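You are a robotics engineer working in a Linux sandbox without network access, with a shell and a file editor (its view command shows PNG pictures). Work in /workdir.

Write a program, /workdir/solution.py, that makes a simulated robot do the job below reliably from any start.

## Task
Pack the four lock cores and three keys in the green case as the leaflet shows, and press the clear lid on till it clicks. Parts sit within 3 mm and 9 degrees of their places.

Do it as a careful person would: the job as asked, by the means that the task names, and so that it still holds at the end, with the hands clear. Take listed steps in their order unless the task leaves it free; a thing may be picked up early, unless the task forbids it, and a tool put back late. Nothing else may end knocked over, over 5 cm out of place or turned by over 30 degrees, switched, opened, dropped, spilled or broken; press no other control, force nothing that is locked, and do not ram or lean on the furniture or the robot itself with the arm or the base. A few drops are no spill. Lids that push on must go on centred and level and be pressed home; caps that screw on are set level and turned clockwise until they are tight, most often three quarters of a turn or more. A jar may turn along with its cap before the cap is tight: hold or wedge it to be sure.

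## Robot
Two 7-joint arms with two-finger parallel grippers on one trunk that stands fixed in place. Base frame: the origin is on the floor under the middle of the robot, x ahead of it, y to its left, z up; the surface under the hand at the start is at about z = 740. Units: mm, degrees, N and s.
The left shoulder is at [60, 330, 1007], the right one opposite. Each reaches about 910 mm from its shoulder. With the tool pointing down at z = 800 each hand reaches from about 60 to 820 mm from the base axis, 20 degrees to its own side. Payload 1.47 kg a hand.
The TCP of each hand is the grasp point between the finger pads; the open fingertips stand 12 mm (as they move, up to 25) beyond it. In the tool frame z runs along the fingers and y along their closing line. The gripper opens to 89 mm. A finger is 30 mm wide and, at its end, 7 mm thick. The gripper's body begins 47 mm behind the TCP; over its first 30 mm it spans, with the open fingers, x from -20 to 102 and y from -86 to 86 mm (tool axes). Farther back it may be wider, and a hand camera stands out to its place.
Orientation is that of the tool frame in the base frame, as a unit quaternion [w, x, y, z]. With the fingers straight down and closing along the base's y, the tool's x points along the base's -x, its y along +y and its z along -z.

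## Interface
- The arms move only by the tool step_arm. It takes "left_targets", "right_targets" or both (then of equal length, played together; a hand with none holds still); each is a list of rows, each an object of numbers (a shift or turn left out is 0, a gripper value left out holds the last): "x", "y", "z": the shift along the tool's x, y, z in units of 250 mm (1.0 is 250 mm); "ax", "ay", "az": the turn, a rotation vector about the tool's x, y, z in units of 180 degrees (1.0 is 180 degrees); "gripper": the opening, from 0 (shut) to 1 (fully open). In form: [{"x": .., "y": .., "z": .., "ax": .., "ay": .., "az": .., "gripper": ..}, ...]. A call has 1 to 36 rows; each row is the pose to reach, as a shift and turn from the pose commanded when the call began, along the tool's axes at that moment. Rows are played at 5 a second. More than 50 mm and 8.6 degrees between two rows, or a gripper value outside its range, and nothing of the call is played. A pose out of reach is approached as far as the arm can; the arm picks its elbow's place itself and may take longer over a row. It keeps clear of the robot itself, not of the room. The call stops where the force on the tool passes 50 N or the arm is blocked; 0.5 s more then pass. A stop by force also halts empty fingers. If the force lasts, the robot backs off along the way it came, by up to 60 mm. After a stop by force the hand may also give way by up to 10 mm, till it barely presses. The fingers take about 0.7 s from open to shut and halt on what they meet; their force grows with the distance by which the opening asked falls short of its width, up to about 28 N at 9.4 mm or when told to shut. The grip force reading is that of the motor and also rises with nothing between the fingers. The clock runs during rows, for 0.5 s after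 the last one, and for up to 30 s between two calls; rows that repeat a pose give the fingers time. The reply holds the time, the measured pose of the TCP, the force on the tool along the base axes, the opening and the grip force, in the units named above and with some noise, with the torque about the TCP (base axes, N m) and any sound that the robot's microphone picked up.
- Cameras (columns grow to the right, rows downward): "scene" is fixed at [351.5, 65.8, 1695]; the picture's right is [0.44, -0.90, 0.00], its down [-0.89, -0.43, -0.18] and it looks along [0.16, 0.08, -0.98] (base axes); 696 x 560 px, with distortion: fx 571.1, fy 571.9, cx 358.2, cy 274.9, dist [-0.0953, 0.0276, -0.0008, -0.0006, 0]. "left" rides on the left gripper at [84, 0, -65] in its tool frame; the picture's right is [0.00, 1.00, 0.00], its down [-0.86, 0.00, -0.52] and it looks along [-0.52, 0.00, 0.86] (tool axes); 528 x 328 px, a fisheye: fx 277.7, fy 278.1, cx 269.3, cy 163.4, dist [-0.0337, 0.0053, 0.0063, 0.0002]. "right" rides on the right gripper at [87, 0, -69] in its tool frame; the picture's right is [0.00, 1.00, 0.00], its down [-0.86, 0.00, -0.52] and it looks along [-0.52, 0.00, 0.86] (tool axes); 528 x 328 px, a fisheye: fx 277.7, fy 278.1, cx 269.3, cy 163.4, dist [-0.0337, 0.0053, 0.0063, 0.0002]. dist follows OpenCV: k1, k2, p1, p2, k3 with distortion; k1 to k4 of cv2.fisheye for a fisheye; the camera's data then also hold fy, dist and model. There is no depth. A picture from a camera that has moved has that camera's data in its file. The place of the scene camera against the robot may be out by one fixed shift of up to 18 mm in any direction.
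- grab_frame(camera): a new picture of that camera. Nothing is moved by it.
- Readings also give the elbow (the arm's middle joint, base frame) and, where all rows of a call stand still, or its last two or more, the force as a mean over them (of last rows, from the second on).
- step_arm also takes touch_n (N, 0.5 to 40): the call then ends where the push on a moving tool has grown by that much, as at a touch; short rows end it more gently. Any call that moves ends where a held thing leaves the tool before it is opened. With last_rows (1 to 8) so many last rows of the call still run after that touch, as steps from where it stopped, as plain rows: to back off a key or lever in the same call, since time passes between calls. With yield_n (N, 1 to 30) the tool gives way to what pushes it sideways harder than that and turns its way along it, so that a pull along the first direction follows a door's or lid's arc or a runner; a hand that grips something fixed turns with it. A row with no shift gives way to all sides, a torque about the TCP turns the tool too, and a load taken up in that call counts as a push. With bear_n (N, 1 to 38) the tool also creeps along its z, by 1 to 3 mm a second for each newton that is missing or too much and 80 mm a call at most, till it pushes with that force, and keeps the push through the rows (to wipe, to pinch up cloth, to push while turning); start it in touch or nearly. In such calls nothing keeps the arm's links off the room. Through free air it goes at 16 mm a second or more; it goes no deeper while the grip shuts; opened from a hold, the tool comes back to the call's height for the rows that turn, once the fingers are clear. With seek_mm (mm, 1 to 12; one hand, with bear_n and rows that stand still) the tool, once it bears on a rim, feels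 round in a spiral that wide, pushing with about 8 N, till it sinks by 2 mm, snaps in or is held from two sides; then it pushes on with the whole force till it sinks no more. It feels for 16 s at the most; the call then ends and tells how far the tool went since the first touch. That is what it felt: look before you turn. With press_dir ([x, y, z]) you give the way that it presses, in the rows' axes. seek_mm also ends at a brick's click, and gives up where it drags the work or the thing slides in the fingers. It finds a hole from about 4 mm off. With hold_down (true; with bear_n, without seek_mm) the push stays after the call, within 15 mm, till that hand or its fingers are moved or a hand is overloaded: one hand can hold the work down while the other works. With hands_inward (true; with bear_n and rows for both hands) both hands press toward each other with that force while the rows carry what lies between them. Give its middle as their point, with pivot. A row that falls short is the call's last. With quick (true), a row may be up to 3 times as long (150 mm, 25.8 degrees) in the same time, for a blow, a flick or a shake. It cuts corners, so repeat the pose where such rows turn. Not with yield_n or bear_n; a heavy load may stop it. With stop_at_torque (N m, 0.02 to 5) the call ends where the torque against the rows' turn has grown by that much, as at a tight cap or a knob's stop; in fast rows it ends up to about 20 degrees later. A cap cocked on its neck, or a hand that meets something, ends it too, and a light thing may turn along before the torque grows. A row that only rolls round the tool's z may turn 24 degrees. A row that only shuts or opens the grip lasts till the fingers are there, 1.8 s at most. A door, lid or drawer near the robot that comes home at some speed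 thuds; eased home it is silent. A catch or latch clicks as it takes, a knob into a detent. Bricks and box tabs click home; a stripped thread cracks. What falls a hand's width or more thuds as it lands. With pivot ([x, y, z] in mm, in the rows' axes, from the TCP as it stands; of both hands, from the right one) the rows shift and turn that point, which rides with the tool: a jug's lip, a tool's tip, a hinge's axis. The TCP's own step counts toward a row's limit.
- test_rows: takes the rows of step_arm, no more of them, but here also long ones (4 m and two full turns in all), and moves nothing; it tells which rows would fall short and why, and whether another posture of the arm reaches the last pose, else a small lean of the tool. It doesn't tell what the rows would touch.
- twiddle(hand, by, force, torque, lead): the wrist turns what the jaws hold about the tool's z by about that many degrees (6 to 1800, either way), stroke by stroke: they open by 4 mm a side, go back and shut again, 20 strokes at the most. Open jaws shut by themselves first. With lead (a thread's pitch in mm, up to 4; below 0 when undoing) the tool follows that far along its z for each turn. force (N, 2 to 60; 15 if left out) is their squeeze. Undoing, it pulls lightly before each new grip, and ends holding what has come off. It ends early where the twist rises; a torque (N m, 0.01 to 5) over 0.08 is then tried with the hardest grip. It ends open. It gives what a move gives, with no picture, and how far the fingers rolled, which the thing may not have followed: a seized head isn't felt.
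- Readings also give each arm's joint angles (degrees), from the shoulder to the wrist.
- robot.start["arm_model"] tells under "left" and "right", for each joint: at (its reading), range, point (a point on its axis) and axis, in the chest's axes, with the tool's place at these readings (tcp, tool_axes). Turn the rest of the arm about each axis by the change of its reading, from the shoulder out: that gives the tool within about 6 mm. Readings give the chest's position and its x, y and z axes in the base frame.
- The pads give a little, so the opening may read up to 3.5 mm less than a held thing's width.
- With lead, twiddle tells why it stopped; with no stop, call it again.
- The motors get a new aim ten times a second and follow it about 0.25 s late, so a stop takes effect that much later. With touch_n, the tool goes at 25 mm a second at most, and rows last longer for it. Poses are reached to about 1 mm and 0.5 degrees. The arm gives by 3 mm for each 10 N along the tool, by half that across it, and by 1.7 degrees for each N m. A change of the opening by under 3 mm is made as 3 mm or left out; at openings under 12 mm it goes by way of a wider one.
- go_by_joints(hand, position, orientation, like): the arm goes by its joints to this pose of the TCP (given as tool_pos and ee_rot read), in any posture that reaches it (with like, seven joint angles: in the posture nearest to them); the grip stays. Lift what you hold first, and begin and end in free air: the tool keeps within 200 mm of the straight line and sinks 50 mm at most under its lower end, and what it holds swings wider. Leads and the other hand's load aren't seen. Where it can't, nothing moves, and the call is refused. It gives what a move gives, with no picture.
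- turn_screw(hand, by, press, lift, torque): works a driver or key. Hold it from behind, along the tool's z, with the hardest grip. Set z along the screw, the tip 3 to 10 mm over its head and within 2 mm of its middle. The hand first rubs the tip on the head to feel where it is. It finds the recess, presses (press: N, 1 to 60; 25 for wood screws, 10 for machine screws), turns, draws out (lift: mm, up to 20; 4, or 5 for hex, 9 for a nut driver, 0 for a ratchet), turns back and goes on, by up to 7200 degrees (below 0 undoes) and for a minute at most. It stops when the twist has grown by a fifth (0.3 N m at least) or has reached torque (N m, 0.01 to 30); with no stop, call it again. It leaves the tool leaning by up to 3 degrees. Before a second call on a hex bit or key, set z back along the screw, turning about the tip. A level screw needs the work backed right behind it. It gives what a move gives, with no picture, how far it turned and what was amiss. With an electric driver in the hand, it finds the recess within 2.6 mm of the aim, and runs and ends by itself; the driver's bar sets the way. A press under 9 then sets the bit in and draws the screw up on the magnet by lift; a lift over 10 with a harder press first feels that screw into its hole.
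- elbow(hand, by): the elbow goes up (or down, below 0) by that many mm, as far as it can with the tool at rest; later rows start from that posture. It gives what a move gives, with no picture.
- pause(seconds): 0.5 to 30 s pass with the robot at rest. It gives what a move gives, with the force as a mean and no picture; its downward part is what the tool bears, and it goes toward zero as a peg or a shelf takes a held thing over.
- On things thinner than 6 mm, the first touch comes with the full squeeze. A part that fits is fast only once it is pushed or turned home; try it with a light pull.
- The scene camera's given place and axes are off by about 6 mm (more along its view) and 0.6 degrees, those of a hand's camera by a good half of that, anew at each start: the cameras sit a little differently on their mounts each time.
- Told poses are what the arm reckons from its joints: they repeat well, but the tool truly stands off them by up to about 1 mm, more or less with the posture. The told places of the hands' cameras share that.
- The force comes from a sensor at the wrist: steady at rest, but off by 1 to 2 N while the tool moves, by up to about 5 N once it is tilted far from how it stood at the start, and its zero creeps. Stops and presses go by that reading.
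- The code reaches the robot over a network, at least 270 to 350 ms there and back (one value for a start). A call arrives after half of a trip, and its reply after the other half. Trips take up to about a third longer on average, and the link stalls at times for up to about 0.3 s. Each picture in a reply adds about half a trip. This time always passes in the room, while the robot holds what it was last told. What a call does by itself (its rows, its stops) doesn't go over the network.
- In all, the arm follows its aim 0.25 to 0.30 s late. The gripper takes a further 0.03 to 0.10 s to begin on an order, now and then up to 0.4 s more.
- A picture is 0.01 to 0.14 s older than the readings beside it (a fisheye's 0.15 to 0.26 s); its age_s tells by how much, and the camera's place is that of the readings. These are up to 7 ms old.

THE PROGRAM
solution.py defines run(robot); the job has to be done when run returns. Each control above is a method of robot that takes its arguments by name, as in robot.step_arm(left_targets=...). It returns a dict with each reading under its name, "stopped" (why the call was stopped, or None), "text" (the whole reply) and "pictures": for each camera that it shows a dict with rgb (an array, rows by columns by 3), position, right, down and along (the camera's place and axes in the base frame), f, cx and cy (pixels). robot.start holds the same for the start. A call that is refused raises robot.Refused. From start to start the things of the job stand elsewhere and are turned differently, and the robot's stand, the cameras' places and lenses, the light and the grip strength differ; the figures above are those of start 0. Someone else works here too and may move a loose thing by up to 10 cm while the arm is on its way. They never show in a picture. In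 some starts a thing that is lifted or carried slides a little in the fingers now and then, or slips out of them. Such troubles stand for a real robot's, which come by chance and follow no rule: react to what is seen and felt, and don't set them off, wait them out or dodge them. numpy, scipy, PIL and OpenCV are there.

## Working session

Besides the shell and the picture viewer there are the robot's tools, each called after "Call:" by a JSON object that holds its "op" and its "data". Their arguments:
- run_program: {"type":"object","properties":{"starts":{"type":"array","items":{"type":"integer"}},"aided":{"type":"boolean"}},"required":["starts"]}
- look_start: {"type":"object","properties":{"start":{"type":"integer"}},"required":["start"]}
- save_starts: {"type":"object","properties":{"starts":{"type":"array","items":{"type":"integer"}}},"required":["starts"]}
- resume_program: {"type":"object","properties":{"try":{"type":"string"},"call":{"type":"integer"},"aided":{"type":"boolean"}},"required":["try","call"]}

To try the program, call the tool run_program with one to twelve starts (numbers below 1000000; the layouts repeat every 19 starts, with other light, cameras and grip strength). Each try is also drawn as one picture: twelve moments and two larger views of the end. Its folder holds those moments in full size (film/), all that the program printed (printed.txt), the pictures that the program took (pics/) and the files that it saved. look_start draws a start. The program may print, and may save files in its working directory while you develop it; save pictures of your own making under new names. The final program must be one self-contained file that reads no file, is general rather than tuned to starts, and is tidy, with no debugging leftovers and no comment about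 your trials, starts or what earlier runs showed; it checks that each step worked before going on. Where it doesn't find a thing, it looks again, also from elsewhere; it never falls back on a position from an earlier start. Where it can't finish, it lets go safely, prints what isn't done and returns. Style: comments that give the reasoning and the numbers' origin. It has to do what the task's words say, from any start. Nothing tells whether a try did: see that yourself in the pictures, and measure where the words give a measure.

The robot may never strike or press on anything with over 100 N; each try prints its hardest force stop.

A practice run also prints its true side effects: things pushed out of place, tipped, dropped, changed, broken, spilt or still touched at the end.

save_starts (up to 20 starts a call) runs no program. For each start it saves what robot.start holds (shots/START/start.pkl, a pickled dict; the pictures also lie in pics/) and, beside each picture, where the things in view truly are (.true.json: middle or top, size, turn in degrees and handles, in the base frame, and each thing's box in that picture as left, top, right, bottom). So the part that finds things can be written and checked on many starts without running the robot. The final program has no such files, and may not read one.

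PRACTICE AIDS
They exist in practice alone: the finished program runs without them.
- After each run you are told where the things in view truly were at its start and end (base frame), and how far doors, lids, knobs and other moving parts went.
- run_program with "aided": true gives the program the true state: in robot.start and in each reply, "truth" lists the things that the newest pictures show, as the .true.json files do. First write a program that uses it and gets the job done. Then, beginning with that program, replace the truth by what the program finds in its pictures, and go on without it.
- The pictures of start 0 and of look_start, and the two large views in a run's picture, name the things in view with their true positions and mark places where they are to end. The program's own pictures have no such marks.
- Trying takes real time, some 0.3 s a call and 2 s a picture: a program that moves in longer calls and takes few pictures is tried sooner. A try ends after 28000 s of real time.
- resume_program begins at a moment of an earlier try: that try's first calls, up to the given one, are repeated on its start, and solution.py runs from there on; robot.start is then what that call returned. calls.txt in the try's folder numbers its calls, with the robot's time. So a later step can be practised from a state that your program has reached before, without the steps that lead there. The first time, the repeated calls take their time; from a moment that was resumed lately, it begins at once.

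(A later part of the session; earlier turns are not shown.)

```bash
cd /workdir/dev; head -c 29000 p5_job.py
```

```text
# ---------------------------------------------------------------- planning

Plan = namedtuple("Plan", "cost hand grip pick place goal final")


def raised(pose, opening, height, load=()):
    """The pose, lifted till the gripper and its load (points in the tool frame) are that high."""
    lowest = pose(np.vstack([gripper_skin(round(opening)), np.reshape(load, (-1, 3))]))[:, 2].min()
    return pose.shifted(max(height - lowest, 0) * Z)


class Planner:
    """Chooses poses and ways that the arms reach and that keep clear of the room."""

    def __init__(self, room, hands):
        self.room, self.hands = room, hands
        self.rng = np.random.default_rng(0)

    def judge(self, thing):
        """A function that tells how unhandy a pose is for working on this thing: leaning, near
        the arm's limits or near other things. Infinite if it won't do."""
        blocks, cruise = self.room.blocks(thing, graze=2), self.room.cruise

        def cost(hand, pose, opening):
            # Leaning by over 73 degrees, the arm would sweep the table.
            if pose.R[2, 2] > -0.29 or not hand.reaches(pose) or not hand.reaches(raised(pose, opening, cruise)):
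                return np.inf
            gaps = self.room.gaps(pose(gripper_skin(round(opening))), blocks)
            if gaps.min() < 2:
                return np.inf
            lean, stretch = np.degrees(np.arccos(min(-pose.R[2, 2], 1))), hand.stretch(pose)
            return (lean / 10 + np.maximum(7 - gaps, 0).sum() + max(stretch - 590, 0) / 20 + max(400 - stretch, 0) / 30
                    + max(abs(hand.winding(pose) - 180) - 130, 0) / 20)

        return cost

    def stages(self, thing, seat):
        """Lists of (pose, cost) to bring the thing to, the best first: its seat, if one is given, then places
        on the table from which it is easier to go on, at worst lying as it does. With each, whether it is the seat."""
        stages = []
        if seat is not None:
            stages.append(([(pose.shifted(short * Z), short / 3) for short in thing.shorts for pose in thing.alike(seat)], True))
        for rank, attitudes in enumerate(thing.stages + [[turn(Z, yaw) @ thing.pose.R for yaw in range(0, 360, 45)]]):
            poses = [thing.resting_on(spot, R) for spot in self.room.free_spots(thing)[:3] for R in attitudes]
            stages.append(([(alike, 2 * rank) for pose in poses for alike in thing.alike(pose)], False))
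        return stages

    def plans(self, thing, seat, favourite, held=None):
        """Ways to bring the thing on, the best first; held is the grip if the favourite hand has it already.
        On a hold it is brought as far as can be; with a scoop, the grip matters more than where it gets to."""
        stages = self.stages(thing, seat)
        if held:
            sources = [(lambda: [held], stages)]
        else:
            anywhere = [goal for goals, final in stages if not final for goal in goals]
            sources = [(thing.grips, stages), (thing.scoops, [(anywhere, False)])]
        for source, stages in sources[::-1] if len(thing.bad_widths) % 3 == 2 else sources:
            # So that the same failing way isn't tried again, each snag also gives chance more of a say.
            grips = [grip._replace(cost=grip.cost + self.rng.uniform(0, 3 * thing.snags)
                                   + sum(12 for width in thing.bad_widths if abs(width - grip.hold.width) < 2))
                     for grip in source()]
            yield from self.pair_up(thing, sorted(grips, key=lambda grip: grip.cost), stages, favourite, held)

    def pair_up(self, thing, grips, stages, favourite, held):
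        """For stage after stage, the best plans with one of these grips, which come cheapest first."""
        cost, starts = self.judge(thing), thing.alike(thing.pose) if thing.upright else [thing.pose]

        @functools.lru_cache(maxsize=None)
        def picks(hand, index):
            poses = [start @ grips[index].tool for start in starts]
            priced = [(0, hand.aim)] if held else [(cost(hand, pose, grips[index].hold.opening), pose) for pose in poses]
            priced = [(price, pose) for price, pose in priced if price < np.inf]
            return priced if priced and (held or thing.passed_by(grips[index])) else []

        for goals, final in stages:
            plans = []
            for (index, grip), hand in itertools.product(enumerate(grips), [favourite] if held else self.hands):
                if any(plan.cost < grip.cost for plan in plans) or len(plans) > 100:
                    break
                if (final and not thing.fit_to_pack(grip)) or not picks(hand, index):
                    continue
                choices = []
                for goal, extra in goals:
                    place = raised(goal @ grip.tool, grip.hold.release, TABLE + 0.5)
                    drop = place.p[2] - goal(grip.tool.p)[2]  # where the fingers meet the table first
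                    if drop < 12:
                        extra += drop / 2 + grip.cost + (hand is not favourite) + cost(hand, place, grip.hold.release)
                        choices += [Plan(price + extra + abs(hand.winding(pick) - hand.winding(place)) / 200, hand,
                                         grip, pick, place, goal, final) for price, pick in picks(hand, index)]
                plans += sorted((plan for plan in choices if plan.cost < np.inf), key=lambda plan: plan.cost)[:2]
            yield from sorted(plans, key=lambda plan: plan.cost)[:10]

    def fingertips_on(self, hand, thing):
        """The handiest pose, with its cost, that has the shut fingertips on the middle of the thing's top."""
        cost, yaw, options = self.judge(thing), split(hand.aim.R)[0], []
        for R in [hand.aim.R] + [attitude(yaw + spin, pitch) for spin in range(0, 360, 30) for pitch in range(-30, 31, 10)]:
            tips = corners((-15, -7, fingertip(0)), (15, 7, fingertip(0))) @ R.T
            pose = Pose(thing.pose.p - tips[tips[:, 2] < tips[:, 2].min() + 0.5].mean(0), R)
            options.append((cost(hand, pose, 0) + hand.aim.gap(pose)[1] / 30, pose))
        return min(options, key=lambda option: option[0])

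    def viewpoints(self, hand, target, like, distance, count):
        """Up to count poses that see the target ahead of the fingers from different sides, the
        first as like the given attitude as can be."""
        outward, found, sights = np.cross(unit((target - hand.shoulder) * [1, 1, 0]), Z), [], []
        blocks, cruise, points = self.room.blocks(), self.room.cruise, gripper_skin(round(hand.opening))
        changes = itertools.product(range(0, 41, 5), range(-180, 180, 20), range(-60, 41, 10))
        for lean, spin, tilt in sorted(changes, key=lambda c: c[0] + abs(c[1]) / 4 + abs(c[2])):
            R = turn(outward, lean) @ turn(Z, spin) @ like @ turn(Y, -tilt)
            pose = Pose(target - R @ (10, 0, distance), R)
            sight = unit(pose(CAMERA) - target)
            if (R[2, 2] < -0.72 and sight[2] > 0.7 and all(sight @ other < 0.88 for other in sights)
                    and hand.reaches(pose) and hand.reaches(raised(pose, hand.opening, cruise))
                    and self.room.gaps(pose(points), blocks).min() > 12):
                found.append(pose)
                sights.append(sight)
                if len(found) == count:
                    break
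        return found

    def ways(self, hand, goal, thing=None, load=()):
        """Lists of poses that lead up, over and down to the goal: straight, higher, or with the
        turn made in the open, in front of the case."""
        points = np.vstack([gripper_skin(round(hand.opening)), np.reshape(load, (-1, 3))])
        blocks, start = self.room.blocks(thing), hand.aim
        a, b = (raised(pose, hand.opening, self.room.cruise, load) for pose in (start, goal))
        least = min(10, *(self.room.gaps(pose(points), blocks).min() - 1 for pose in (a, b)))
        middle = (a.p + b.p) / 2
        detours = [[], [Pose(middle + 50 * Z, a.R), Pose(middle + 50 * Z, b.R)]]
        for ahead, up in ((-60, 30), (-160, 70)):
            spot = [self.room.board.p[0] + ahead, np.clip(middle[1], -150, 150), max(a.p[2], b.p[2]) + up]
            detours.append([Pose(spot, a.R), Pose(spot, b.R)])
        for detour in detours:
            if all(hand.stretch(pose) < REACH + 6 and self.room.gaps(pose(points), blocks).min() > least
                   for pose in hand.path(a, detour + [b], 25)):
                yield [pose for pose in [a] + detour + [b] if min(pose.gap(start)[0], pose.gap(goal)[0]) > 1] + [goal]


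# ---------------------------------------------------------------- the job

class Job:
    def __init__(self, robot):
        self.robot = robot
        self.hands = [Hand(robot, "left"), Hand(robot, "right")]
        self.busy = None  # the one arm that is not parked
        self.room = self.planner = None
        self.held = None  # the thing in the busy hand, and the grip
        self.surveys = 0
        self.to_do = list(ORDER)

    # ---- moving about

    @staticmethod
    def parking(hand):
        """Beside the board and well above it, clear of the other arm and of the scene camera's view."""
        return Pose((580, 440 * hand.sign, 990), attitude(90 * hand.sign))

    def park(self):
        hand = self.busy
        if hand is not None:
            self.travel(hand, self.parking(hand))
            if abs(hand.joints[2]) > 25:
                hand.reset_posture(self.parking(hand))
            self.busy = None

    def take_turn(self, hand):
        if self.busy is not hand:
            self.park()
        self.busy = hand

    def load(self):
        """The held thing, and points all over it in the tool frame."""
        if self.held is None:
            return None, ()
        thing, grip = self.held
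        return thing, grip.tool.inverse()(thing.points)

    def rise(self, hand, height=None):
        goal = raised(hand.aim, hand.opening, height or self.room.cruise, self.load()[1])
        if goal.p[2] > hand.aim.p[2] + 0.5:
            hand.move(goal, step=25)

    def travel(self, hand, goal):
        self.take_turn(hand)
        hand.raise_elbow()
        for way in self.planner.ways(hand, goal, *self.load()):
            if hand.can_follow(way):
                return hand.move(*way)
        raise Trouble(f"no clear way for the {hand.side} arm")

    def open_to(self, hand, opening):
        """Takes the hand up to where its fingers can move freely, and sets them."""
        self.take_turn(hand)
        self.rise(hand)
        if abs(hand.opening - opening) > 3:
            hand.set_opening(opening)

    # ---- finding things

    def look_at(self, hand, target, like, distance, count=1):
        """Up to count pictures of the target from different sides, the last with the hand about as in like."""
        views = []
        self.take_turn(hand)
        for pose in self.planner.viewpoints(hand, target, like, distance, count)[::-1]:
            way = next(filter(hand.can_follow, self.planner.ways(hand, pose)), None)
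            if way is not None:
                hand.move(*way)
                views.append(hand.look())
                hand.raise_elbow()
        return views

    def find_kit(self):
        for hand in self.hands:
            hand.reset_posture(self.parking(hand))
        board = find_board([View(self.robot.grab_frame(camera="scene")["pictures"]["scene"])])
        for hand, x in itertools.product(self.hands, (520, 400)):
            if board is None:
                hand.move(Pose((x, 120 * hand.sign, 1080), attitude(90 * hand.sign, -15)))
                board = find_board([hand.look()])
                hand.move(self.parking(hand))
        if board is None:
            raise Trouble("the kit's board was not found")
        self.room = Room(board @ Pose((*CASE_ON_BOARD, FOAM - BOARD)))
        self.planner = Planner(self.room, self.hands)

    def calibrate(self, hand):
        """The camera sits some millimetres off its told place: look at the case from all round."""
        yaw = 90 * hand.sign
        for distance, reach in ((170, 60), (220, 110)):
            spots = [spot_case(view, self.room.case, reach)
                     for view in self.look_at(hand, self.room.case.p, attitude(yaw, -25), distance)]
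            if not spots or spots[0] is None:
                continue
            self.room.place(spots[0])
            views = []
            for like in (attitude(yaw, -20), attitude(yaw, 10), attitude(180, -10), attitude(-yaw)):
                views += self.look_at(hand, self.room.case.p, like, distance / 2)
            result = calibrate(views, self.room.case)
            if result is not None:
                hand.mount, hand.case = result
                return self.room.place(hand.case)
        raise Trouble(f"the {hand.side} hand's camera did not find the case")

    def sweep(self, hand):
        """Pictures from above of this hand's half of the table, each survey from other places."""
        views, (ahead, aside) = [], [(-30, 0), (-120, -55), (20, 30), (-170, 0)][self.surveys % 4]
        self.open_to(hand, FULL_OPENING)
        for y in (0, 110, 220, 330):
            target = self.room.board((ahead, (y + aside) * hand.sign, 0))
            views += self.look_at(hand, target, attitude(90 * hand.sign, -20), 190)
        return views

    def survey(self):
        self.surveys += 1
        return [view for hand in sorted(self.hands, key=lambda hand: hand is not self.busy) for view in self.sweep(hand)]

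    def take_stock(self):
        """Notes where the things are. The keys' stands are part of the board."""
        room, views = self.room, []
        for hand in self.hands[::-1]:
            self.calibrate(hand)
            views += self.sweep(hand)
        room.leaflet = find_leaflet(views, room.board) or room.leaflet
        room.things = [Key(room, room.case @ Pose(top, Key.standing[0]), top[0] > 0) for top in KEY_STANDS]
        for key in room.things:
            key.lost = False
        for kind, count in ((Lid, 1), (Core, len(HOLES))):
            things = [kind(room, room.case) for _ in range(count)]
            for thing, (score, pose) in zip(things, things[0].sightings(views, *room.whole, 1)):
                thing.pose, thing.lost = pose, score < thing.least
                log("stock", thing.name, round(score, 2), thing.middle.round(), thing.upright)
            room.things += things

    def nearest(self, point):
        return min(self.hands, key=lambda hand: np.linalg.norm(point - hand.shoulder) - 40 * (hand is self.busy))

    def inspect(self, thing, plan=None):
        """Measures the thing from close by, last from about where the plan's hand will take it,
        so that the arm's own errors cancel. Returns its likeness; it is lost if that is too low."""
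        plain = thing.upright and not thing.lost
        hand = plan.hand if plan else self.nearest(thing.middle)
        self.open_to(hand, plan.grip.hold.opening if plan and plain else 40)
        like = attitude(split(plan.pick.R)[0] if plan else 90 * hand.sign, -10)
        views = self.look_at(hand, thing.pose.p if plain else thing.middle, plan.pick.R if plan and plain else like,
                             thing.distance, 2 if plain else 4)
        before = thing.pose
        score = thing.measure(views, 1 if plain else 3) if len(views) > 1 else 0
        thing.lost = score < thing.least
        log("measured", thing.name, len(views), round(score, 2), "LOST" * int(thing.lost), thing.middle.round(1), "moved", round(before.gap(thing.pose)[0], 1), "tilt", round(np.degrees(np.arccos(np.clip(thing.pose.R[2, 2], -1, 1)))), round(heading(thing.pose.R[:, 2])))
        return score

    def hunt(self, thing):
        """Looks for a lost thing round where it was last, then all over the table. Clutter can
        pass for it, but only just: such a find is taken only if nothing better turns up."""
        last, finds = np.r_[thing.middle[:2], BOARD], []
        hand = self.nearest(last)
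        self.open_to(hand, FULL_OPENING)
        views = self.look_at(hand, last, attitude(90 * hand.sign, -20), 170, 4)
        for half, kinds, margin in ((70, 3, 0.05), (135, 2, -0.04), (None, 2, -0.04), (None, 2, -0.04)):
            patch = (last, (half, half)) if half else self.room.whole
            sightings = thing.sightings(views if half else self.survey(), *patch, kinds)
            log("hunt", thing.name, half, len(views), [(round(s, 2), p(thing.centre).round().astype(int).tolist()) for s, p in sightings[:4]])
            for score, pose in sightings[:3]:
                if score > thing.least + margin and all(pose.gap(find)[0] > 8 for _, find in finds):
                    thing.pose, thing.lost = pose, True
                    finds.append((self.inspect(thing), thing.pose))
                    if finds[-1][0] > thing.least + 0.1:
                        return
            score, thing.pose = max(finds, key=lambda find: find[0], default=(0, None))
            thing.lost = score < thing.least
            if not thing.lost and not half:
                return
        thing.failures += [pose(thing.centre) for _, pose in finds]
        thing.pose, thing.least = Pose(last), max(thing.least - 0.05, 0.4)  # next time, try fainter finds
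        raise Trouble(f"a {thing.name} is nowhere to be seen")

    # ---- handling

    def choose(self, thing, seat):
        """The best plan that the robot can follow, or None."""
        for plan in self.planner.plans(thing, seat, self.busy):
            self.take_turn(plan.hand)
            over = [raised(pose, plan.grip.hold.opening, self.room.cruise) for pose in (plan.pick, plan.place)]
            if plan.hand.can_follow([over[0], plan.pick, over[0], over[1], plan.place]):
                log("plan", thing.name, plan.hand.side, "hold", ([h is plan.grip.hold for h in thing.holds]+[True]).index(True), round(plan.grip.cost), round(plan.grip.hold.width,1), "low" * int(plan.grip.low), "final", plan.final, "cost", round(plan.cost, 1), "pick", att(plan.pick), "place", att(plan.place), "goal", (plan.goal.p - self.room.case.p).round(1))
                return plan
            log("refused", plan.hand.side, att(plan.pick), att(plan.place))
        return None

    @staticmethod
    def miss(thing, text):
        thing.failures.append(thing.middle)
        thing.lost = True
        return Trouble(text)

    def pick(self, thing, plan):
        hand, grip, hold = plan.hand, plan.grip, plan.grip.hold
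        self.open_to(hand, hold.opening)
        self.travel(hand, raised(plan.pick, hold.opening, min(self.room.cruise, thing.block().top + 25)))
        if not thing.shows_in(hand.look()) and thing.snags % 3 < 2:
            raise Trouble(f"the {thing.name} seems to have been moved")
        thing.bad_widths.append(hold.width)
        if grip.low:
            # The arm's height is good to 1 mm only: feel for the ground, so that the fingertips,
            # which swing out as they shut, will just brush it.
            swing = fingertip(hold.width) - fingertip(hand.opening)
            if hand.feel(plan.pick.shifted(3 * Z), 4, 5) and not hand.feel(plan.pick.shifted(-(3 + swing) * Z), 2.5, 0.7):
                log("ground", (hand.pose.p - plan.pick.p).round(1), hand.force)
                hand.move(hand.aim.shifted((swing - 0.6) * Z))
        else:
            hand.feel(plan.pick, 5, 5)
        hand.rest()
        if hand.pose.p[2] > plan.pick.p[2] + 3.5:
            raise self.miss(thing, f"the fingers met something on the way to the {thing.name}")
        off = plan.pick.inverse()(hand.pose.p)
        hand.set_opening(0)
        log("gripped", hand.opening, hand.squeeze, hand.force, "off", off.round(1))
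        # A scooped thing may turn to fit the jaws, and the lid may be held at a slant.
        least = 1.5 if hold.cost == SCOOP else hold.width - 2.2
        if not least < hand.opening < hold.width + (hold.width / 5 + 1.5 if hold.cost > 2 else 1.5):
            raise self.miss(thing, f"the grip on the {thing.name} reads {hand.opening} mm")
        # The jaws centre it; along the pads it is wherever the hand came to rest.
        self.held = thing, grip._replace(tool=grip.tool @ Pose(off * [1, 0, 1]), hold=hold._replace(width=hand.opening))
        self.rise(hand)
        self.check_hold(hand)
        thing.failures, thing.bad_widths, thing.least = [], [], type(thing).least

    def holding(self, hand):
        return self.held is not None and hand.opening > 0.6 * self.held[1].hold.width

    def check_hold(self, hand):
        if not self.holding(hand):
            raise Trouble(f"the {self.held[0].name} slipped out of the fingers")

    def let_go(self, hand, pose):
        thing, grip = self.held
        hand.set_opening(grip.hold.release)
        thing.pose, self.held = pose, None

    def set_down(self, hand, goal):
        """Sets the held thing down by touch."""
        place = goal @ self.held[1].tool
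        self.travel(hand, place.shifted(25 * Z))
        self.check_hold(hand)
        if hand.feel(place.shifted(8 * Z), 4, 5):
            hand.feel(place.shifted(-10 * Z), 3, 1.2)
        log("set down", (hand.pose.p - place.p).round(1), hand.force, hand.opening)
        self.let_go(hand, goal)
        self.rise(hand)

    def aim_at_case(self, hand):
        """The case's pose as this arm reckons it in this posture."""
        view, (held, load) = hand.look(), self.load()
        if not isinstance(held, Lid):
            view.hide(hand.pose(load))
        for thing in self.room.things:
            if thing.packed:
                view.hide(thing.pose(corners((*thing.box[0][:2], thing.depth - thing.height), thing.box[1])))
        case, agreement = fit_case([view], hand.case)
        log("case", (case.p - hand.case.p).round(1), round(case.yaw - hand.case.yaw, 2), round(agreement, 2))
        return case if agreement > 0.5 and case.gap(hand.case)[0] < 5 else hand.case

    def insert(self, hand, goal):
        """Puts the held thing into its seat. Where it lands on the rim instead, it is lifted
        and tried a little aside, mostly along the pads, where it may have slid."""
        thing, grip = self.held
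        self.travel(hand, raised(goal @ grip.tool, hand.opening, self.room.cruise, self.load()[1]))
        self.check_hold(hand)
        case = self.aim_at_case(hand)
        goal = case @ self.room.case.inverse() @ goal
        place = goal @ grip.tool
        way_in = case.p[2] - (goal.p[2] - thing.height)
        along, across = unit(np.cross(place.R[:, 1], Z)), unit(place.R[:, 1] * [1, 1, 0])
        hand.move(place.shifted((hand.aim.p[2] - place.p[2]) * Z))
        hand.feel(place.shifted((way_in + 6) * Z), 4, 5)
        hand.rest()
        error = (place.p - hand.pose.p) * [1, 1, 0]
        hand.aim = hand.pose
        log("above", error.round(1))
        # A key that is held by its edges pivots under a small push, and its slot is narrow that way.
        delicate, misses = grip.hold.cost > 0, []
        force, step, scale = (2.5, 0.7, 0.5) if delicate else (7, 1.5, 1)
        for a, b in SEARCH:
            spot = place.shifted(scale * a * along + b * across)
            hand.move(spot.shifted((hand.aim.p[2] - spot.p[2]) * Z))
            arrived = hand.feel(spot, force, step)
            self.check_hold(hand)
            depth = way_in - (hand.pose.p[2] - spot.p[2])
            log("poke", a, b, arrived, round(depth, 1), "of", round(way_in, 1), hand.force, (hand.pose.p - spot.p).round(1))
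            if arrived or depth > max(misses, default=2) + 4:
                return self.let_go(hand, goal.shifted((way_in - thing.depth) * Z))
            misses.append(depth)
            if delicate and depth > misses[0] + 2:
                break
            hand.move(hand.aim.shifted((3 + max(depth, 0)) * Z))
        raise Trouble(f"the {thing.name} did not go into its seat")

    def touch_top(self, hand, top):
        """Comes down with shut fingers till they touch; returns how far above top (a pose) that was."""
        if hand.feel(top.shifted(4 * Z), 3, 3):
            hand.feel(top.shifted(-6 * Z), 2.5, 1)
        return hand.pose.p[2] - top.p[2]

    def press_home(self, hand, thing):
        """Feels with the shut fingertips how high the thing stands in its seat, and presses it down
        if need be. Tells whether it is home: at its height, and the lid after a click."""
        self.open_to(hand, 0)
        cost, top = self.planner.fingertips_on(hand, thing)
        if cost == np.inf:
            raise Trouble(f"the {thing.name} in the case is out of reach")
        self.travel(hand, top.shifted(22 * Z))
        proud, clicks = self.touch_top(hand, top), isinstance(thing, Lid)
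        log("felt", round(proud, 1), hand.force, att(top))
        if -3 < proud < thing.depth - 2 and (clicks or proud > 1.5):
            for _ in range(30):  # the arm gives 0.3 mm per N, so each step adds about 5 N at most
                hand.play([hand.aim.shifted(-1.5 * Z)], tolerance=20)
                log("press", hand.force, round(hand.pose.p[2] - top.p[2], 1), hand.heard, hand.stopped)
                if hand.stopped or abs(hand.force[2]) > thing.push - 4 or (clicks and "snap" in hand.heard):
                    break
            hand.move(top.shifted((max(proud, 0) + 5) * Z))
            proud = self.touch_top(hand, top)
            log("felt again", round(proud, 1))
        self.rise(hand)
        return -5 < proud < 2.5 and (not clicks or "snap" in hand.heard)

    def recover(self):
        """Gets the busy hand empty and up. What it still holds is set down on the table."""
        hand = self.busy
        if hand is None:
            return
        if self.held is not None:
            thing, grip = self.held
            hand.rest()
            if self.holding(hand):
                self.rise(hand)
                for plan in itertools.islice(self.planner.plans(thing, None, hand, grip), 1):
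                    return self.set_down(hand, plan.goal)
            thing.pose, thing.lost, self.held = hand.pose @ grip.tool.inverse(), True, None
        if hand.squeeze > 5:
            hand.set_opening(hand.opening + 8)
        self.rise(hand)

    def free_seats(self, thing):
        seats = thing.nests()[:len(thing.seats)]
        if isinstance(thing, Key):
            seats = seats[2:] if thing.brass else seats[:2]
        return [seat for seat in seats if all(other.pose.gap(seat)[0] > 8 for other in self.room.things if other.packed)]

    def advance(self, thing):
        """One move with the thing: into its seat if that can be, else to where it is easier to take."""
        seats = self.free_seats(thing)
        if not thing.lost:
            self.inspect(thing, self.choose(thing, seats[0]))
        if thing.lost:
            self.hunt(thing)
        sunk = [seat for seat in seats if thing.upright and np.linalg.norm((thing.pose.p - seat.p)[:2]) < 4]
        if sunk and thing.snags % 3 == 1:
            hand, thing.pose = self.busy, sunk[0]
        else:
            seat, measurer = sunk[0] if sunk else seats[0], self.busy
            plan = self.choose(thing, seat)
            if plan is not None and plan.hand is not measurer:
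                if self.inspect(thing, plan) < thing.least:
                    raise Trouble(f"the {thing.name} is not where it was")
                plan = self.choose(thing, seat)
            if plan is None:
                raise self.miss(thing, f"there is no way to get at the {thing.name}")
            hand = plan.hand
            self.pick(thing, plan)
            if not plan.final:
                thing.snags = 0
                return self.set_down(hand, plan.goal)
            hand.heard = ""
            self.insert(hand, plan.goal)
        thing.packed = self.press_home(hand, thing)
        if not thing.packed:
            thing.lost = True
            raise Trouble(f"the {thing.name} is not home in its seat")

    def pack(self, name):
        """Brings one more thing of this name into the case: the easiest, and another if that one snags often."""
        things = sorted((thing for thing in self.room.things if thing.name == name and not thing.packed),
                        key=lambda thing: (thing.lost, not thing.upright, -thing.pose.p[1]))
        for _ in range(20):
            thing = min(things, key=lambda thing: thing.snags // 4)
            try:
                self.recover()
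                self.advance(thing)
            except (Trouble, self.robot.Refused) as trouble:
                print(f"{trouble}; trying again")
                thing.snags += 1
            if thing.packed:
                return
        raise Trouble(f"gave up on a {name}")

    def run(self):
        self.find_kit()
        self.take_stock()
        while self.to_do:
            self.pack(self.to_do[0])
            self.to_do.pop(0)
        self.park()


ORDER = [Core.name] * 4 + ["black key"] * 2 + ["brass key", Lid.name]  # as in the leaflet
SEARCH = ([(0, 0)
```

```bash
cd /workdir/dev; tail -n 32 p5_job.py; cat rec.py; cat x2.py; cat x3.py; cat mk3.py
```

```text
                thing.snags += 1
            if thing.packed:
                return
        raise Trouble(f"gave up on a {name}")

    def run(self):
        self.find_kit()
        self.take_stock()
        while self.to_do:
            self.pack(self.to_do[0])
            self.to_do.pop(0)
        self.park()


ORDER = [Core.name] * 4 + ["black key"] * 2 + ["brass key", Lid.name]  # as in the leaflet
SEARCH = ([(0, 0), (2, 0), (-2, 0), (0, 1.5), (0, -1.5), (4, 0), (-4, 0), (2, 1.5), (-2, -1.5), (2, -1.5), (-2, 1.5)]
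          + [(a * sign, 0) for a in (6, 8, 10) for sign in (1, -1)])


def run(robot):
    job = Job(robot)
    try:
        job.run()
        print("The cores and keys are packed and the lid has clicked.")
    except (Trouble, robot.Refused) as trouble:
        print(f"Stopped: {trouble}. Not done: {', '.join(job.to_do) or 'parking the arm'}.")
        for _ in range(3):
            try:
                job.recover()
                return job.park()
            except (Trouble, robot.Refused) as trouble:
                print(f"The hand is not clear yet: {trouble}.")


# ---- development wrapper: records every call
import pickle as _pk, time as _tm, traceback as _tb
_cur=[None]
def att(p):
    y,l=split(p.R); return (int(round(y)),int(round(np.degrees(np.linalg.norm(l)))),int(round(np.degrees(np.arcsin(-p.R[2,0])))))
def log(*a):
    r=_cur[0]; f=open('log.txt','a'); print('[%d|%d]'%(len(r.log)-1,r.clock),*[str(x).replace('np.float64','') for x in a],file=f); f.close()
_print=print
def print(*a,**k):
    _print(*a,**k)
    if 'file' not in k: log('>>',*a)
class _Rec:
    def __init__(s,r): s._r=r; s.start=r.start; s.Refused=r.Refused; s.log=[('start',{},s._strip(r.start))]; s.tag=None; s.clock=0
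    def _strip(s,d):
        d=dict(d); d['pictures']={c:{k:v for k,v in p.items() if k!='rgb'} for c,p in d.get('pictures',{}).items()}; return d
    def __getattr__(s,n):
        f=getattr(s._r,n)
        def g(**k):
            try: d=f(**k)
            except s.Refused as e:
                s.log.append((n,k,{'refused':str(e),'pictures':{}})); log('REFUSED',n,e); raise
            e=s._strip(d); e['tag']=_tb.extract_stack(limit=6)[::-1][1:]; e['tag']=[x.name for x in e['tag']]; s.log.append((n,k,e)); s.clock=d.get('clock',s.clock)
            if d.get('stopped') and 'as much as was asked' not in str(d['stopped']) or d.get('heard'): log('**',n,d.get('stopped'),d.get('heard'))
            return d
        return g
_run=run
def run(robot):
    r=_Rec(robot); _cur[0]=r; t=_tm.time(); c=_tm.process_time()
    try: _run(r)
    except Exception: log(_tb.format_exc()); raise
    finally: log('real',int(_tm.time()-t),'cpu',int(_tm.process_time()-c)); _pk.dump(r.log,open('log.pkl','wb'))


# ---- test extra: drops things on the way
_travel=Job.travel
_P={'lock core':0.15,'black key':0.8,'brass key':0.8,'lid':0.4}
def _t(self,hand,goal):
    if not hasattr(self,'_rng'):
        self._rng=np.random.default_rng(int(self.robot.start['pictures']['scene']['rgb'][::7,::7].sum())); self._seen=set()
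    if self.held is not None and id(self.held[0]) not in self._seen:
        th=self.held[0]; self._seen.add(id(th))
        if self._rng.random()<_P[th.name]:
            way=next(filter(hand.can_follow,self.planner.ways(hand,goal,*self.load())))
            path=hand.path(hand.aim,way,6); k=self._rng.integers(0,len(path))
            P=path[k]; hand.move(Pose(P.p+self._rng.normal(size=3)*[4,4,0],Rotation.from_rotvec(self._rng.normal(size=3)*0.04).as_matrix()@P.R))
            hand.set_opening(self.held[1].hold.width+8); log('INJECT',th.name,k,len(path),hand.pose.p)
            hand.set_opening(0)
            raise Trouble('dropped on purpose')
    return _travel(self,hand,goal)
Job.travel=_t


# ---- test extra: resumes with the first N things packed
_N=NN
_stock=Job.take_stock
def _s(self):
    room=self.room
    for hand in self.hands[::-1]: self.calibrate(hand)
    room.leaflet=room.board@Pose((170,0,-9))
    room.things=[Core(room,room.case) for _ in range(4)]+[Key(room,room.case,b) for b in (False,False,True)]
    for i,t in enumerate(room.things):
        t.packed=i<_N; t.lost=not t.packed; t.pose=t.nests()[i if i<4 else i-4]
        if i==_N: t.pose=room.case@Pose((10,-120,0))
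    self.to_do=[ORDER[_N]]
Job.take_stock=_s
# python3 mk3.py RUN N [x y]: builds a resume test for thing N
from rp import *
r=Run(sys.argv[1]); cal=pickle.load(open('cache_%s.pkl'%sys.argv[1],'rb'))
s=open('x3.py').read().replace('NN',sys.argv[2]).replace("for hand in self.hands[::-1]: self.calibrate(hand)","for hand in self.hands[::-1]:\n        v=%r[hand.side]; hand.mount=Mount(Pose(*v[:2]),np.array(v[2])); hand.case=Pose(*v[3:]); room.place(hand.case)"%{k:[x.tolist() for x in v] for k,v in cal.items()})
if len(sys.argv)>3: s=s.replace('(10,-120,0)','(%s,%s,0)'%tuple(sys.argv[3:5]))
open('x3b.py','w').write(s)
```

```bash
cd /workdir/dev; cat p2_vision.py p3_find.py
```

```text
# ---------------------------------------------------------------- pictures

class View:
    """One picture and the camera that took it."""

    def __init__(self, picture, mount=Mount(Pose(), np.ones(3)), tool=None, opening=None):
        axes = np.array([picture["right"], picture["down"], picture["along"]], float).T
        self.told = Pose(picture["position"], Rotation.from_matrix(axes).as_matrix())
        self.camera = self.told @ mount.fix
        self.focal = np.array([picture["f"], picture["fy"]], float)
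        self.middle = np.array([picture["cx"], picture["cy"]], float)
        self.dist = np.array(picture["dist"], float)
        self.fisheye = picture["model"] == "fisheye"
        # Each camera has its own brightness: scale the picture by its median.
        rgb = cv2.GaussianBlur(np.asarray(picture["rgb"], np.float32), (0, 0), 0.7)
        self.rgb = rgb * np.float32(110 / max(np.median(rgb), 20) / mount.cast)
        self.maps = {}
        self.free = np.zeros(rgb.shape[:2], np.uint8)
        self.free[3:-3, 3:-3] = 1
        if tool is not None:
            rows, columns = np.indices(self.free.shape)
            self.free[np.hypot(columns - self.middle[0], rows - self.middle[1]) > 282] = 0  # the lens's rim
            self.free[-22:] = 0  # the gripper's body
            for low, high in gripper_boxes(opening)[3:]:
                self.hide(tool(corners(low, high)))

    def hide(self, points, margin=2):
        """Marks the outline of a solid, given by points on it, as blocking the view."""
        if self.camera.inverse()(points)[:, 2].min() > 5:
            hull = cv2.convexHull(np.round(self.project(points)).astype(np.int32))
            cv2.fillConvexPoly(self.free, hull, 0)
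            cv2.polylines(self.free, [hull], True, 0, 2 * margin + 1)

    def project(self, points):
        return self.lens((np.asarray(points, float) - self.camera.p) @ self.camera.R)

    def lens(self, q):
        """The pixels of points given in the camera's own frame."""
        k = self.dist.tolist()
        if self.fisheye:
            r = np.hypot(q[..., 0], q[..., 1]) + 1e-9
            t = np.arctan2(r, q[..., 2])
            s = np.minimum(t * t, 2)
            flat = q[..., :2] * (t * (1 + s * (k[0] + s * (k[1] + s * (k[2] + s * k[3])))) / r)[..., None]
        else:
            x, y = q[..., 0] / q[..., 2], q[..., 1] / q[..., 2]
            s = np.minimum(x * x + y * y, 1)
            g = 1 + s * (k[0] + s * (k[1] + s * k[4]))
            flat = np.stack([x * g + 2 * k[2] * x * y + k[3] * (s + 2 * x * x),
                             y * g + 2 * k[3] * x * y + k[2] * (s + 2 * y * y)], -1)
        return flat * self.focal.astype(q.dtype) + self.middle.astype(q.dtype)

    def sample(self, pixels, image=None):
        """The picture's values at these pixels, and whether each is in plain sight."""
        shape = pixels.shape[:-1]
        flat = pixels.astype(np.float32).reshape(-1, 2)
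        flat = np.resize(flat, (-(-len(flat) // 1000), 1000, 2))  # remap takes no long rows
        count = int(np.prod(shape))
        image = self.rgb if image is None else image
        values = cv2.remap(image, flat, None, cv2.INTER_LINEAR).reshape((-1,) + image.shape[2:])[:count]
        seen = cv2.remap(self.free, flat, None, cv2.INTER_NEAREST).ravel()[:count] > 0
        return values.reshape(shape + image.shape[2:]), seen.reshape(shape)

    def covers(self, point):
        """Whether the point is within the picture's frame and seen steeply enough to be of use."""
        return (unit(self.camera.p - point)[2] > 0.55 and (point - self.camera.p) @ self.camera.R[:, 2] > 0
                and (np.abs(self.project(point) - self.middle) < self.middle).all())

    def edge_maps(self, slack):
        """edge_strengths of the whole picture in percent, each spread over slack pixels; -1 where it is hidden."""
        if slack not in self.maps:
            disc = cv2.getStructuringElement(cv2.MORPH_ELLIPSE, (2 * slack + 1,) * 2)
            spread = (cv2.GaussianBlur(cv2.dilate(strength, disc), (0, 0), 0.4 + slack / 2)
                      for strength in edge_strengths(np.log(self.rgb + 10)))
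            self.maps[slack] = np.array([np.where(self.free, 100 * strength + 0.5, -1).astype(np.int8) for strength in spread])
        return self.maps[slack]

    def from_above(self, frame, low, high, grain):
        """The picture as a map of the frame's xy plane: rows along x, columns along y."""
        x, y = np.meshgrid(np.arange(low[0], high[0], grain), np.arange(low[1], high[1], grain), indexing="ij")
        return self.sample(self.project(frame(np.stack([x, y, 0 * x], -1))))


def edge_strengths(colour):
    """0 to 1 for edges that run 0, 15, ... 165 degrees from the image's first axis toward its
    second. Faint ones count as much as strong ones: steel is nearly as grey as the table."""
    first, second = (cv2.Sobel(colour, cv2.CV_32F, a, 1 - a) / 8 for a in (0, 1))
    change = [np.sqrt(((first * np.float32(s[0]) + second * np.float32(s[1])) ** 2).mean(-1)) for s in map(spoke, range(90, 270, 15))]
    return [np.clip((change[i] - change[i - 6]) / 0.05, 0, 1) for i in range(12)]


class Edges:
    """Points on a thing's edges, the edges' directions, and for each whether the picture
    is known to darken (1) or brighten (-1) toward the inside of its loop, or neither (0)."""

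    def __init__(self, points, along, shade=0):
        self.points, self.along = np.asarray(points, float), np.asarray(along, float)
        self.shade = np.broadcast_to(shade, len(self.points))

    def __add__(self, other):
        return Edges(np.vstack([self.points, other.points]), np.vstack([self.along, other.along]),
                     np.r_[self.shade, other.shade])

    def __getitem__(self, which):
        return Edges(self.points[which], self.along[which], self.shade[which])

    def placed(self, pose):
        return Edges(pose(self.points), self.along @ pose.R.T, self.shade)


def line(a, b, count, shade=0):
    a, b = np.array(a, float), np.array(b, float)
    return Edges(a + np.outer(np.arange(1, count + 1) / (count + 1), b - a), np.tile(unit(b - a), (count, 1)), shade)


def rectangle(middle, half, counts, shade=0):
    ring = np.array(middle, float) + [(sx * half[0], sy * half[1], 0) for sx, sy in ((1, -1), (1, 1), (-1, 1), (-1, -1))]
    sides = [line(ring[i], ring[(i + 1) % 4], counts[(i + 1) % 2], shade) for i in range(4)]
    return sum(sides[1:], sides[0])


def arc(middle, radius, count, first=0.0, span=360.0, shade=0):
    a = np.radians(first + span * (np.arange(count) + 0.5) / count)
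    return Edges(np.array(middle, float) + radius * np.c_[np.cos(a), np.sin(a), 0 * a],
                 np.c_[-np.sin(a), np.cos(a), 0 * a], shade)


class Solid:
    """A convex polygon (anticlockwise) drawn out along its frame's z. It is seen by its outline,
    and, if it is shiny, also by the edges of its end faces."""

    def __init__(self, ring, low, high, frame=Pose(), shiny=False):
        ring = np.c_[ring, np.zeros(len(ring))]
        sides = np.roll(ring, -1, 0) - ring
        normals = np.vstack([unit(np.cross(sides, Z)), -Z, Z])
        self.normals = normals @ frame.R.T
        self.offsets = (self.normals * frame(np.vstack([ring, low * Z, high * Z]))).sum(1)
        lines, self.faces = [], []
        for i, (a, side) in enumerate(zip(ring, sides)):
            for start, run, other in ((a + low * Z, side, -2), (a + high * Z, side, -1),
                                      (a + low * Z, (high - low) * Z, (i - 1) % len(ring))):
                lines.append(line(start, start + run, max(1, int(np.linalg.norm(run) / 2.5))))
                self.faces += [(i, other)] * len(lines[-1].points)
        self.edges, self.faces = sum(lines[1:], lines[0]).placed(frame), np.array(self.faces)
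        self.creases = shiny & (self.faces[:, 1] < 0)

    def seen_from(self, eye):
        first, second = (self.normals @ eye > self.offsets)[self.faces].T
        return self.edges[(first != second) | (first & self.creases)]

    def hides(self, points, eye):
        """Whether the way from each point to the eye leads through the solid."""
        pace, room = (eye - points) @ self.normals.T + 1e-9, self.offsets - points @ self.normals.T
        enter, leave = np.where(pace < 0, room / pace, 0).max(1), np.where(pace > 0, room / pace, 1).min(1)
        return leave > np.maximum(enter, 0)


def disc(radius):
    return [radius * spoke(a)[:2] for a in range(0, 360, 15)]


def edge_normals(view, edges):
    """Each edge point's pixel, and the direction across the edge there."""
    pixels = view.project(edges.points)
    along = unit(view.project(edges.points + 0.3 * edges.along) - pixels)
    return pixels, np.stack([-along[..., 1], along[..., 0]], -1)


def edge_profiles(view, edges, offsets):
    """How sharply the picture changes across each edge point, at these offsets (px) from it."""
    pixels, across = edge_normals(view, edges)
    middle = pixels[..., None, :] + offsets[:, None] * across[..., None, :]
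    ahead, seen_ahead = view.sample(middle + 0.75 * across[..., None, :])
    behind, seen_behind = view.sample(middle - 0.75 * across[..., None, :])
    change, shade = ahead - behind, edges.shade[:, None]
    sharp = np.where(shade == 0, np.sqrt((change ** 2).mean(-1)), shade * change.mean(-1))
    return pixels, across, sharp, (seen_ahead & seen_behind).all(-1)


def find_edges(view, edges, reach):
    """The clearest edge within reach (px) of each point: its pixel, its normal, whether it
    was found and whether the point is in sight."""
    offsets = np.arange(-reach - 0.5, reach + 0.6, 0.5)
    pixels, across, sharp, seen = edge_profiles(view, edges, offsets)
    peaks = (sharp[:, 1:-1] >= sharp[:, :-2]) & (sharp[:, 1:-1] > sharp[:, 2:])
    best = (peaks * sharp[:, 1:-1] * (1 - 0.5 * (offsets[1:-1] / reach) ** 2)).argmax(1) + 1
    a, b, c = (sharp[np.arange(len(best)), best + i] for i in (-1, 0, 1))
    offset = offsets[best] + 0.25 * (a - c) / np.minimum(a - 2 * b + c, -1e-6)
    return pixels + offset[:, None] * across, across, seen & (b >= a) & (b > c) & (b > 3), seen


def fit_edges(views, model, start, doubt, reaches=(4, 2.5, 1.5, 1.5)):
    """Adjusts numbers until model(numbers, view) lies on the pictures' edges. doubt is how far
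    each may be from start. Returns them, and the share of the points in sight that agree."""
    numbers, start, doubt = np.array(start, float), np.array(start, float), np.array(doubt, float)
    for reach in reaches:
        found = [find_edges(view, model(numbers, view), reach) for view in views]

        def misses(trial):
            return np.concatenate([((view.project(model(trial, view).points) - pixels) * across).sum(1)[good]
                                   for view, (pixels, across, good, _) in zip(views, found)])

        def residuals(trial):
            miss = misses(trial)
            scale = reach / 4  # misses beyond this count less and less
            return np.r_[np.sign(miss) * scale * np.sqrt(np.log1p((miss / scale) ** 2)), 0.5 * (trial - start) / doubt]

        numbers = least_squares(residuals, numbers, x_scale=doubt, diff_step=None, max_nfev=12).x
    in_sight = sum(seen.sum() for *_, seen in found)
    return numbers, (np.abs(misses(numbers)) < 0.8).sum() / max(in_sight, 15)


# ---------------------------------------------------------------- the kit

# Sizes are in mm, measured in calibrated close-ups. The case's frame has its origin in the
# middle of the foam's top, x from the cores' row to the keys' row, y to the left.
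TABLE, BOARD, FOAM = 740.0, 749.0, 776.0  # heights of the tops
HOLES = [np.array([-12.0, y, 0]) for y in (42, 14, -14, -42)]
SLOTS = [np.array([15.0, y, 0]) for y in (38, 0, -38)]  # black, black, brass (by the yellow tag)
KEY_STANDS = [(-27.4, -110, 21), (-27.4, -165, 21), (32.6, -137.3, 21)]  # the tops of the keys in them
CASE_EDGES = sum([arc(hole, 7.3, 16, shade=1) for hole in HOLES]
                 + [rectangle(slot, (1.4, 4), (2, 5), 1) for slot in SLOTS]
                 + [rectangle((21.75, -38, 0), (2.4, 11.2), (2, 8), -1)],
                 rectangle((0, 0, 0), (26, 59), (10, 20)))
BOARD_HALF, CASE_ON_BOARD = (130, 230), (-50, 0)


def find_board(views):
    """The wooden board's pose, or None. Wood is the one large thing that is much redder
    than it is blue: take the rectangle of the board's size that holds most of it."""
    low, high, grain = np.array([250.0, -650.0]), (1100, 650), 4.0
    size = tuple(int(2 * half / grain) for half in BOARD_HALF[::-1])
    best = 0.4, None
    for yaw in range(-12, 13, 2):
        frame, wood = level((0, 0, BOARD), yaw), 0
        for view in views:
            rgb, seen = view.from_above(frame, low, high, grain)
            warmth = np.log((rgb[..., 0] + 5) / (rgb[..., 2] + 5))
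            wood |= seen & (warmth > np.median(warmth[seen]) + 0.15) & (rgb[..., 0] > rgb[..., 1])
        share = cv2.blur(wood.astype(np.float32), size, borderType=cv2.BORDER_CONSTANT)
        if share.max() > best[0]:
            middle = low + grain * np.argwhere(share > share.max() - 0.002).mean(0)
            best = share.max(), frame @ Pose((*middle, 0))
    return best[1]


def spot_case(view, guess, reach=45):
    """A first place for the case: where the picture is darker in the holes and slots than on
    the foam round them, and the foam darker than the tag."""
    marks = np.array(HOLES + SLOTS + [(21.75, -38, 0)])
    inner = marks[:, None] + np.array([[(0, y, 0) for y in np.linspace(-s, s, 4)] for s in [4.5] * 4 + [2.5] * 3 + [8]])
    around = np.array([[(a, 0, 0), (-a, 0, 0), (0, b, 0), (0, -b, 0)] for a, b in [(10, 10)] * 4 + [(4, 7)] * 3 + [(3.5, 14)]])
    steps = np.arange(-reach, reach + 0.1, 1.0)
    shifts = np.stack([*np.meshgrid(steps, steps), np.zeros((len(steps),) * 2)], -1).reshape(-1, 1, 1, 3)
    grey, best = np.log(view.rgb.mean(2) + 8), (0, None)
    for yaw, height in itertools.product((-3, 0, 3), (-6, 0, 6)):
        frame = guess @ level((0, 0, height), yaw)
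        inside, seen = view.sample(view.project(frame(inner + shifts)), grey)
        outside, _ = view.sample(view.project(frame(marks[:, None] + around + shifts)), grey)
        contrast = (np.median(outside, -1) - inside.mean(-1)) * ([1] * 7 + [-1])
        score = (np.clip(contrast, -0.4, 0.4) * seen.all(-1)).mean(-1)
        if score.max() > best[0]:
            best = score.max(), frame @ Pose(shifts[score.argmax(), 0, 0])
    return best[1] if best[0] > 0.2 else None


def fit_case(views, guess, reaches=(4, 2.5, 1.5, 1.5)):
    """The case's pose, and how well its edges agree with the pictures."""
    numbers, agreement = fit_edges(views, lambda n, _: CASE_EDGES.placed(level(n[:3], n[3])),
                                   [*guess.p, guess.yaw], [3, 3, 1, 1], reaches)
    return level(numbers[:3], numbers[3]), agreement


def calibrate(views, guess):
    """A hand camera's Mount and the case's pose, from views of the case with the hand turned
    this way and that, or None. The told axes are far better than such views could make them."""
    pairs = []
    for view in views:
        spot = spot_case(view, guess)
        if spot is not None:
            case, agreement = fit_case([view], spot, (6, 4, 2.5, 1.5, 1.5))
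            if agreement > 0.55:
                pairs.append((view, find_edges(view, CASE_EDGES.placed(case), 1.5), case))
    if len(pairs) < 3:
        return None

    def unpack(n):
        return Pose(n[:3], Rotation.from_rotvec(n[3:6], degrees=True).as_matrix()), level(n[6:9], n[9])

    def residuals(n):
        fix, case = unpack(n)
        misses = [n[:6] / [1, 1, 2, 0.05, 0.05, 0.03], [(n[8] - FOAM) / 0.1]]
        for view, (pixels, across, good, _), _ in pairs:
            view.camera = view.told @ fix
            miss = ((view.project(case(CASE_EDGES.points)) - pixels) * across).sum(1)[good]
            misses.append(miss / (1 + miss ** 2) ** 0.25)
        return np.concatenate(misses)

    numbers = least_squares(residuals, [0] * 6 + [*pairs[0][2].p, pairs[0][2].yaw]).x
    if np.median(np.abs(residuals(numbers))) > 0.8:
        return None
    fix, case = unpack(numbers)
    grey_strip = case(line((4, -50, 0), (4, 50, 0), 20).points)  # the foam between the rows
    cast = np.median([view.sample(view.project(grey_strip))[0] for view, _, _ in pairs], (0, 1))
    return Mount(fix, cast / cast.mean()), case


# ---------------------------------------------------------------- finding the loose things

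class Chart:
    """A level patch of the room, cut into cells, on which the pictures vote. A thing's face
    has its true size and place here, in every picture, if it lies at the chart's height."""

    def __init__(self, middle, half, grain):
        self.frame, self.grain = Pose(middle), grain
        self.half = np.ceil(np.array(half) / grain) * grain
        x, y = np.meshgrid(*(np.arange(-h, h, grain) for h in self.half), indexing="ij")
        self.points = self.frame(np.stack([x, y, 0 * x], -1))

    def at(self, image, offset):
        """For each cell, the image's value this far (mm) from it."""
        shift = np.float32([[1, 0, offset[1] / self.grain], [0, 1, offset[0] / self.grain]])
        return cv2.warpAffine(image, shift, image.shape[1::-1], flags=cv2.INTER_LINEAR | cv2.WARP_INVERSE_MAP,
                              borderMode=cv2.BORDER_REPLICATE)

    def vote(self, views, judge, margin, slack=1):
        """The mean over the pictures of judge(chart, log colours), a list of score maps. Steep
        looks count most, and a picture may be off by slack cells."""
        total, weights = 0.0, np.zeros(self.points.shape[:2], np.float32)
        for view in views:
            rgb, seen = view.sample(view.project(self.points))
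            seen = cv2.erode(seen.astype(np.uint8), np.ones((2 * int(margin / self.grain) + 1,) * 2))
            steepness = unit(view.camera.p - self.points)[..., 2].astype(np.float32)
            weight = seen * (steepness > 0.45) * steepness ** 4
            scores = [cv2.dilate(np.maximum(score, 0), np.ones((2 * slack + 1,) * 2))
                      for score in judge(self, np.log(rgb + 10))]
            total, weights = total + weight * np.array(scores), weights + weight
        return total / (weights + 0.005)


def face_score(chart, colour):
    """A core's face: an even disc of 17 mm. It mirrors the lamp and is then white, or else is
    as grey as the table and shows its keyway, a dark bar of 8 by 2.5 mm just off the middle."""
    spokes = [spoke(a) for a in np.arange(0, 360, 22.5)]
    inner = np.array([chart.at(colour, 6.5 * s) for s in spokes])
    grey, mean = colour.mean(2), inner.mean(0)
    face, rim, uneven, steps = mean.mean(2), 0, 0, []
    for s, value in zip(spokes, inner):
        step = value - chart.at(colour, 10.5 * s)
        rim += np.minimum(np.sqrt((step ** 2).mean(2)) / 0.08, 1) / len(spokes)
        uneven += np.sqrt(((value - mean) ** 2).mean(2)) / len(spokes)
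        steps.append(step.mean(2))
    white = np.partition(steps, 1, axis=0)[1]
    bar = np.max([np.minimum(face, np.minimum(chart.at(grey, 5 * s), chart.at(grey, -2.5 * s)) + 0.15)
                  - np.max([chart.at(grey, 1.3 * s + t * np.cross(Z, s)) for t in (-2.7, 0, 2.7)], 0)
                  for s in spokes], 0)
    marks = np.minimum(np.clip(white / 0.3, 0, 1) + np.clip(bar / 0.5, 0, 1), 1)
    warm = mean[..., 0] - mean[..., 2]
    # Holes are darker than 4.2 (half the picture's median), wood is warmer than 0.25.
    return [0.6 * rim + marks - 5 * uneven - 3 * np.maximum(4.2 - face, 0) - 3 * np.maximum(warm - 0.25, 0)]


def streak_score(chart, colour, headings):
    """A lying core, for each heading: the lamp makes a bright streak of its whole length
    between dark flanks, which ends with the core."""
    grey, scores = colour[..., 2], []  # in blue, wood and brass are dark
    for along in map(spoke, headings):
        across = 4.7 * np.cross(Z, along)
        ridge = np.minimum(grey - np.maximum(chart.at(grey, across), chart.at(grey, -across)), 0.7)
        stations = [chart.at(ridge, t * along) for t in (-10, -5, 0, 5, 10)]
        beyond = np.maximum(*(chart.at(ridge, t * along) for t in (-18, 18)))
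        scores.append(1.5 * (np.min(stations, 0) + np.mean(stations, 0) - np.maximum(beyond, 0)))
    return scores


def peaks(chart, scores, least):
    """(score, place, index of the score map) of the local maxima above least."""
    best = scores.max(0)
    found = np.argwhere((best > least) & (best == cv2.dilate(best, np.ones((7, 7)))))
    return [(best[i, j], chart.points[i, j], scores[:, i, j].argmax()) for i, j in found]


def find_leaflet(views, board):
    """The foot of the leaflet behind the board, where the table gives way to white paper."""
    def brightening(chart, colour):
        return [np.minimum(chart.at(colour, 3 * board.R[:, 0]) - chart.at(colour, -3 * board.R[:, 0]), 0.4).mean(2)]

    chart = Chart((*board((175, 0, 0))[:2], TABLE), (70, 110), 1.0)
    score, best = chart.vote(views, brightening, 4, 0)[0], (0.2, None)
    for x, yaw in itertools.product(range(142, 210), range(-8, 9)):
        foot = board @ level((x, 0, TABLE - BOARD), yaw)
        cells = (foot(np.outer(np.arange(-90, 91, 10), Y)) - chart.points[0, 0]).round().astype(int)
        value = score[cells[:, 0].clip(0, len(score) - 1), cells[:, 1]].mean()
        if value > best[0]:
            best = value, foot @ Pose((-4, 0, 0))  # the paper's thickness and the blur
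    return best[1]
```

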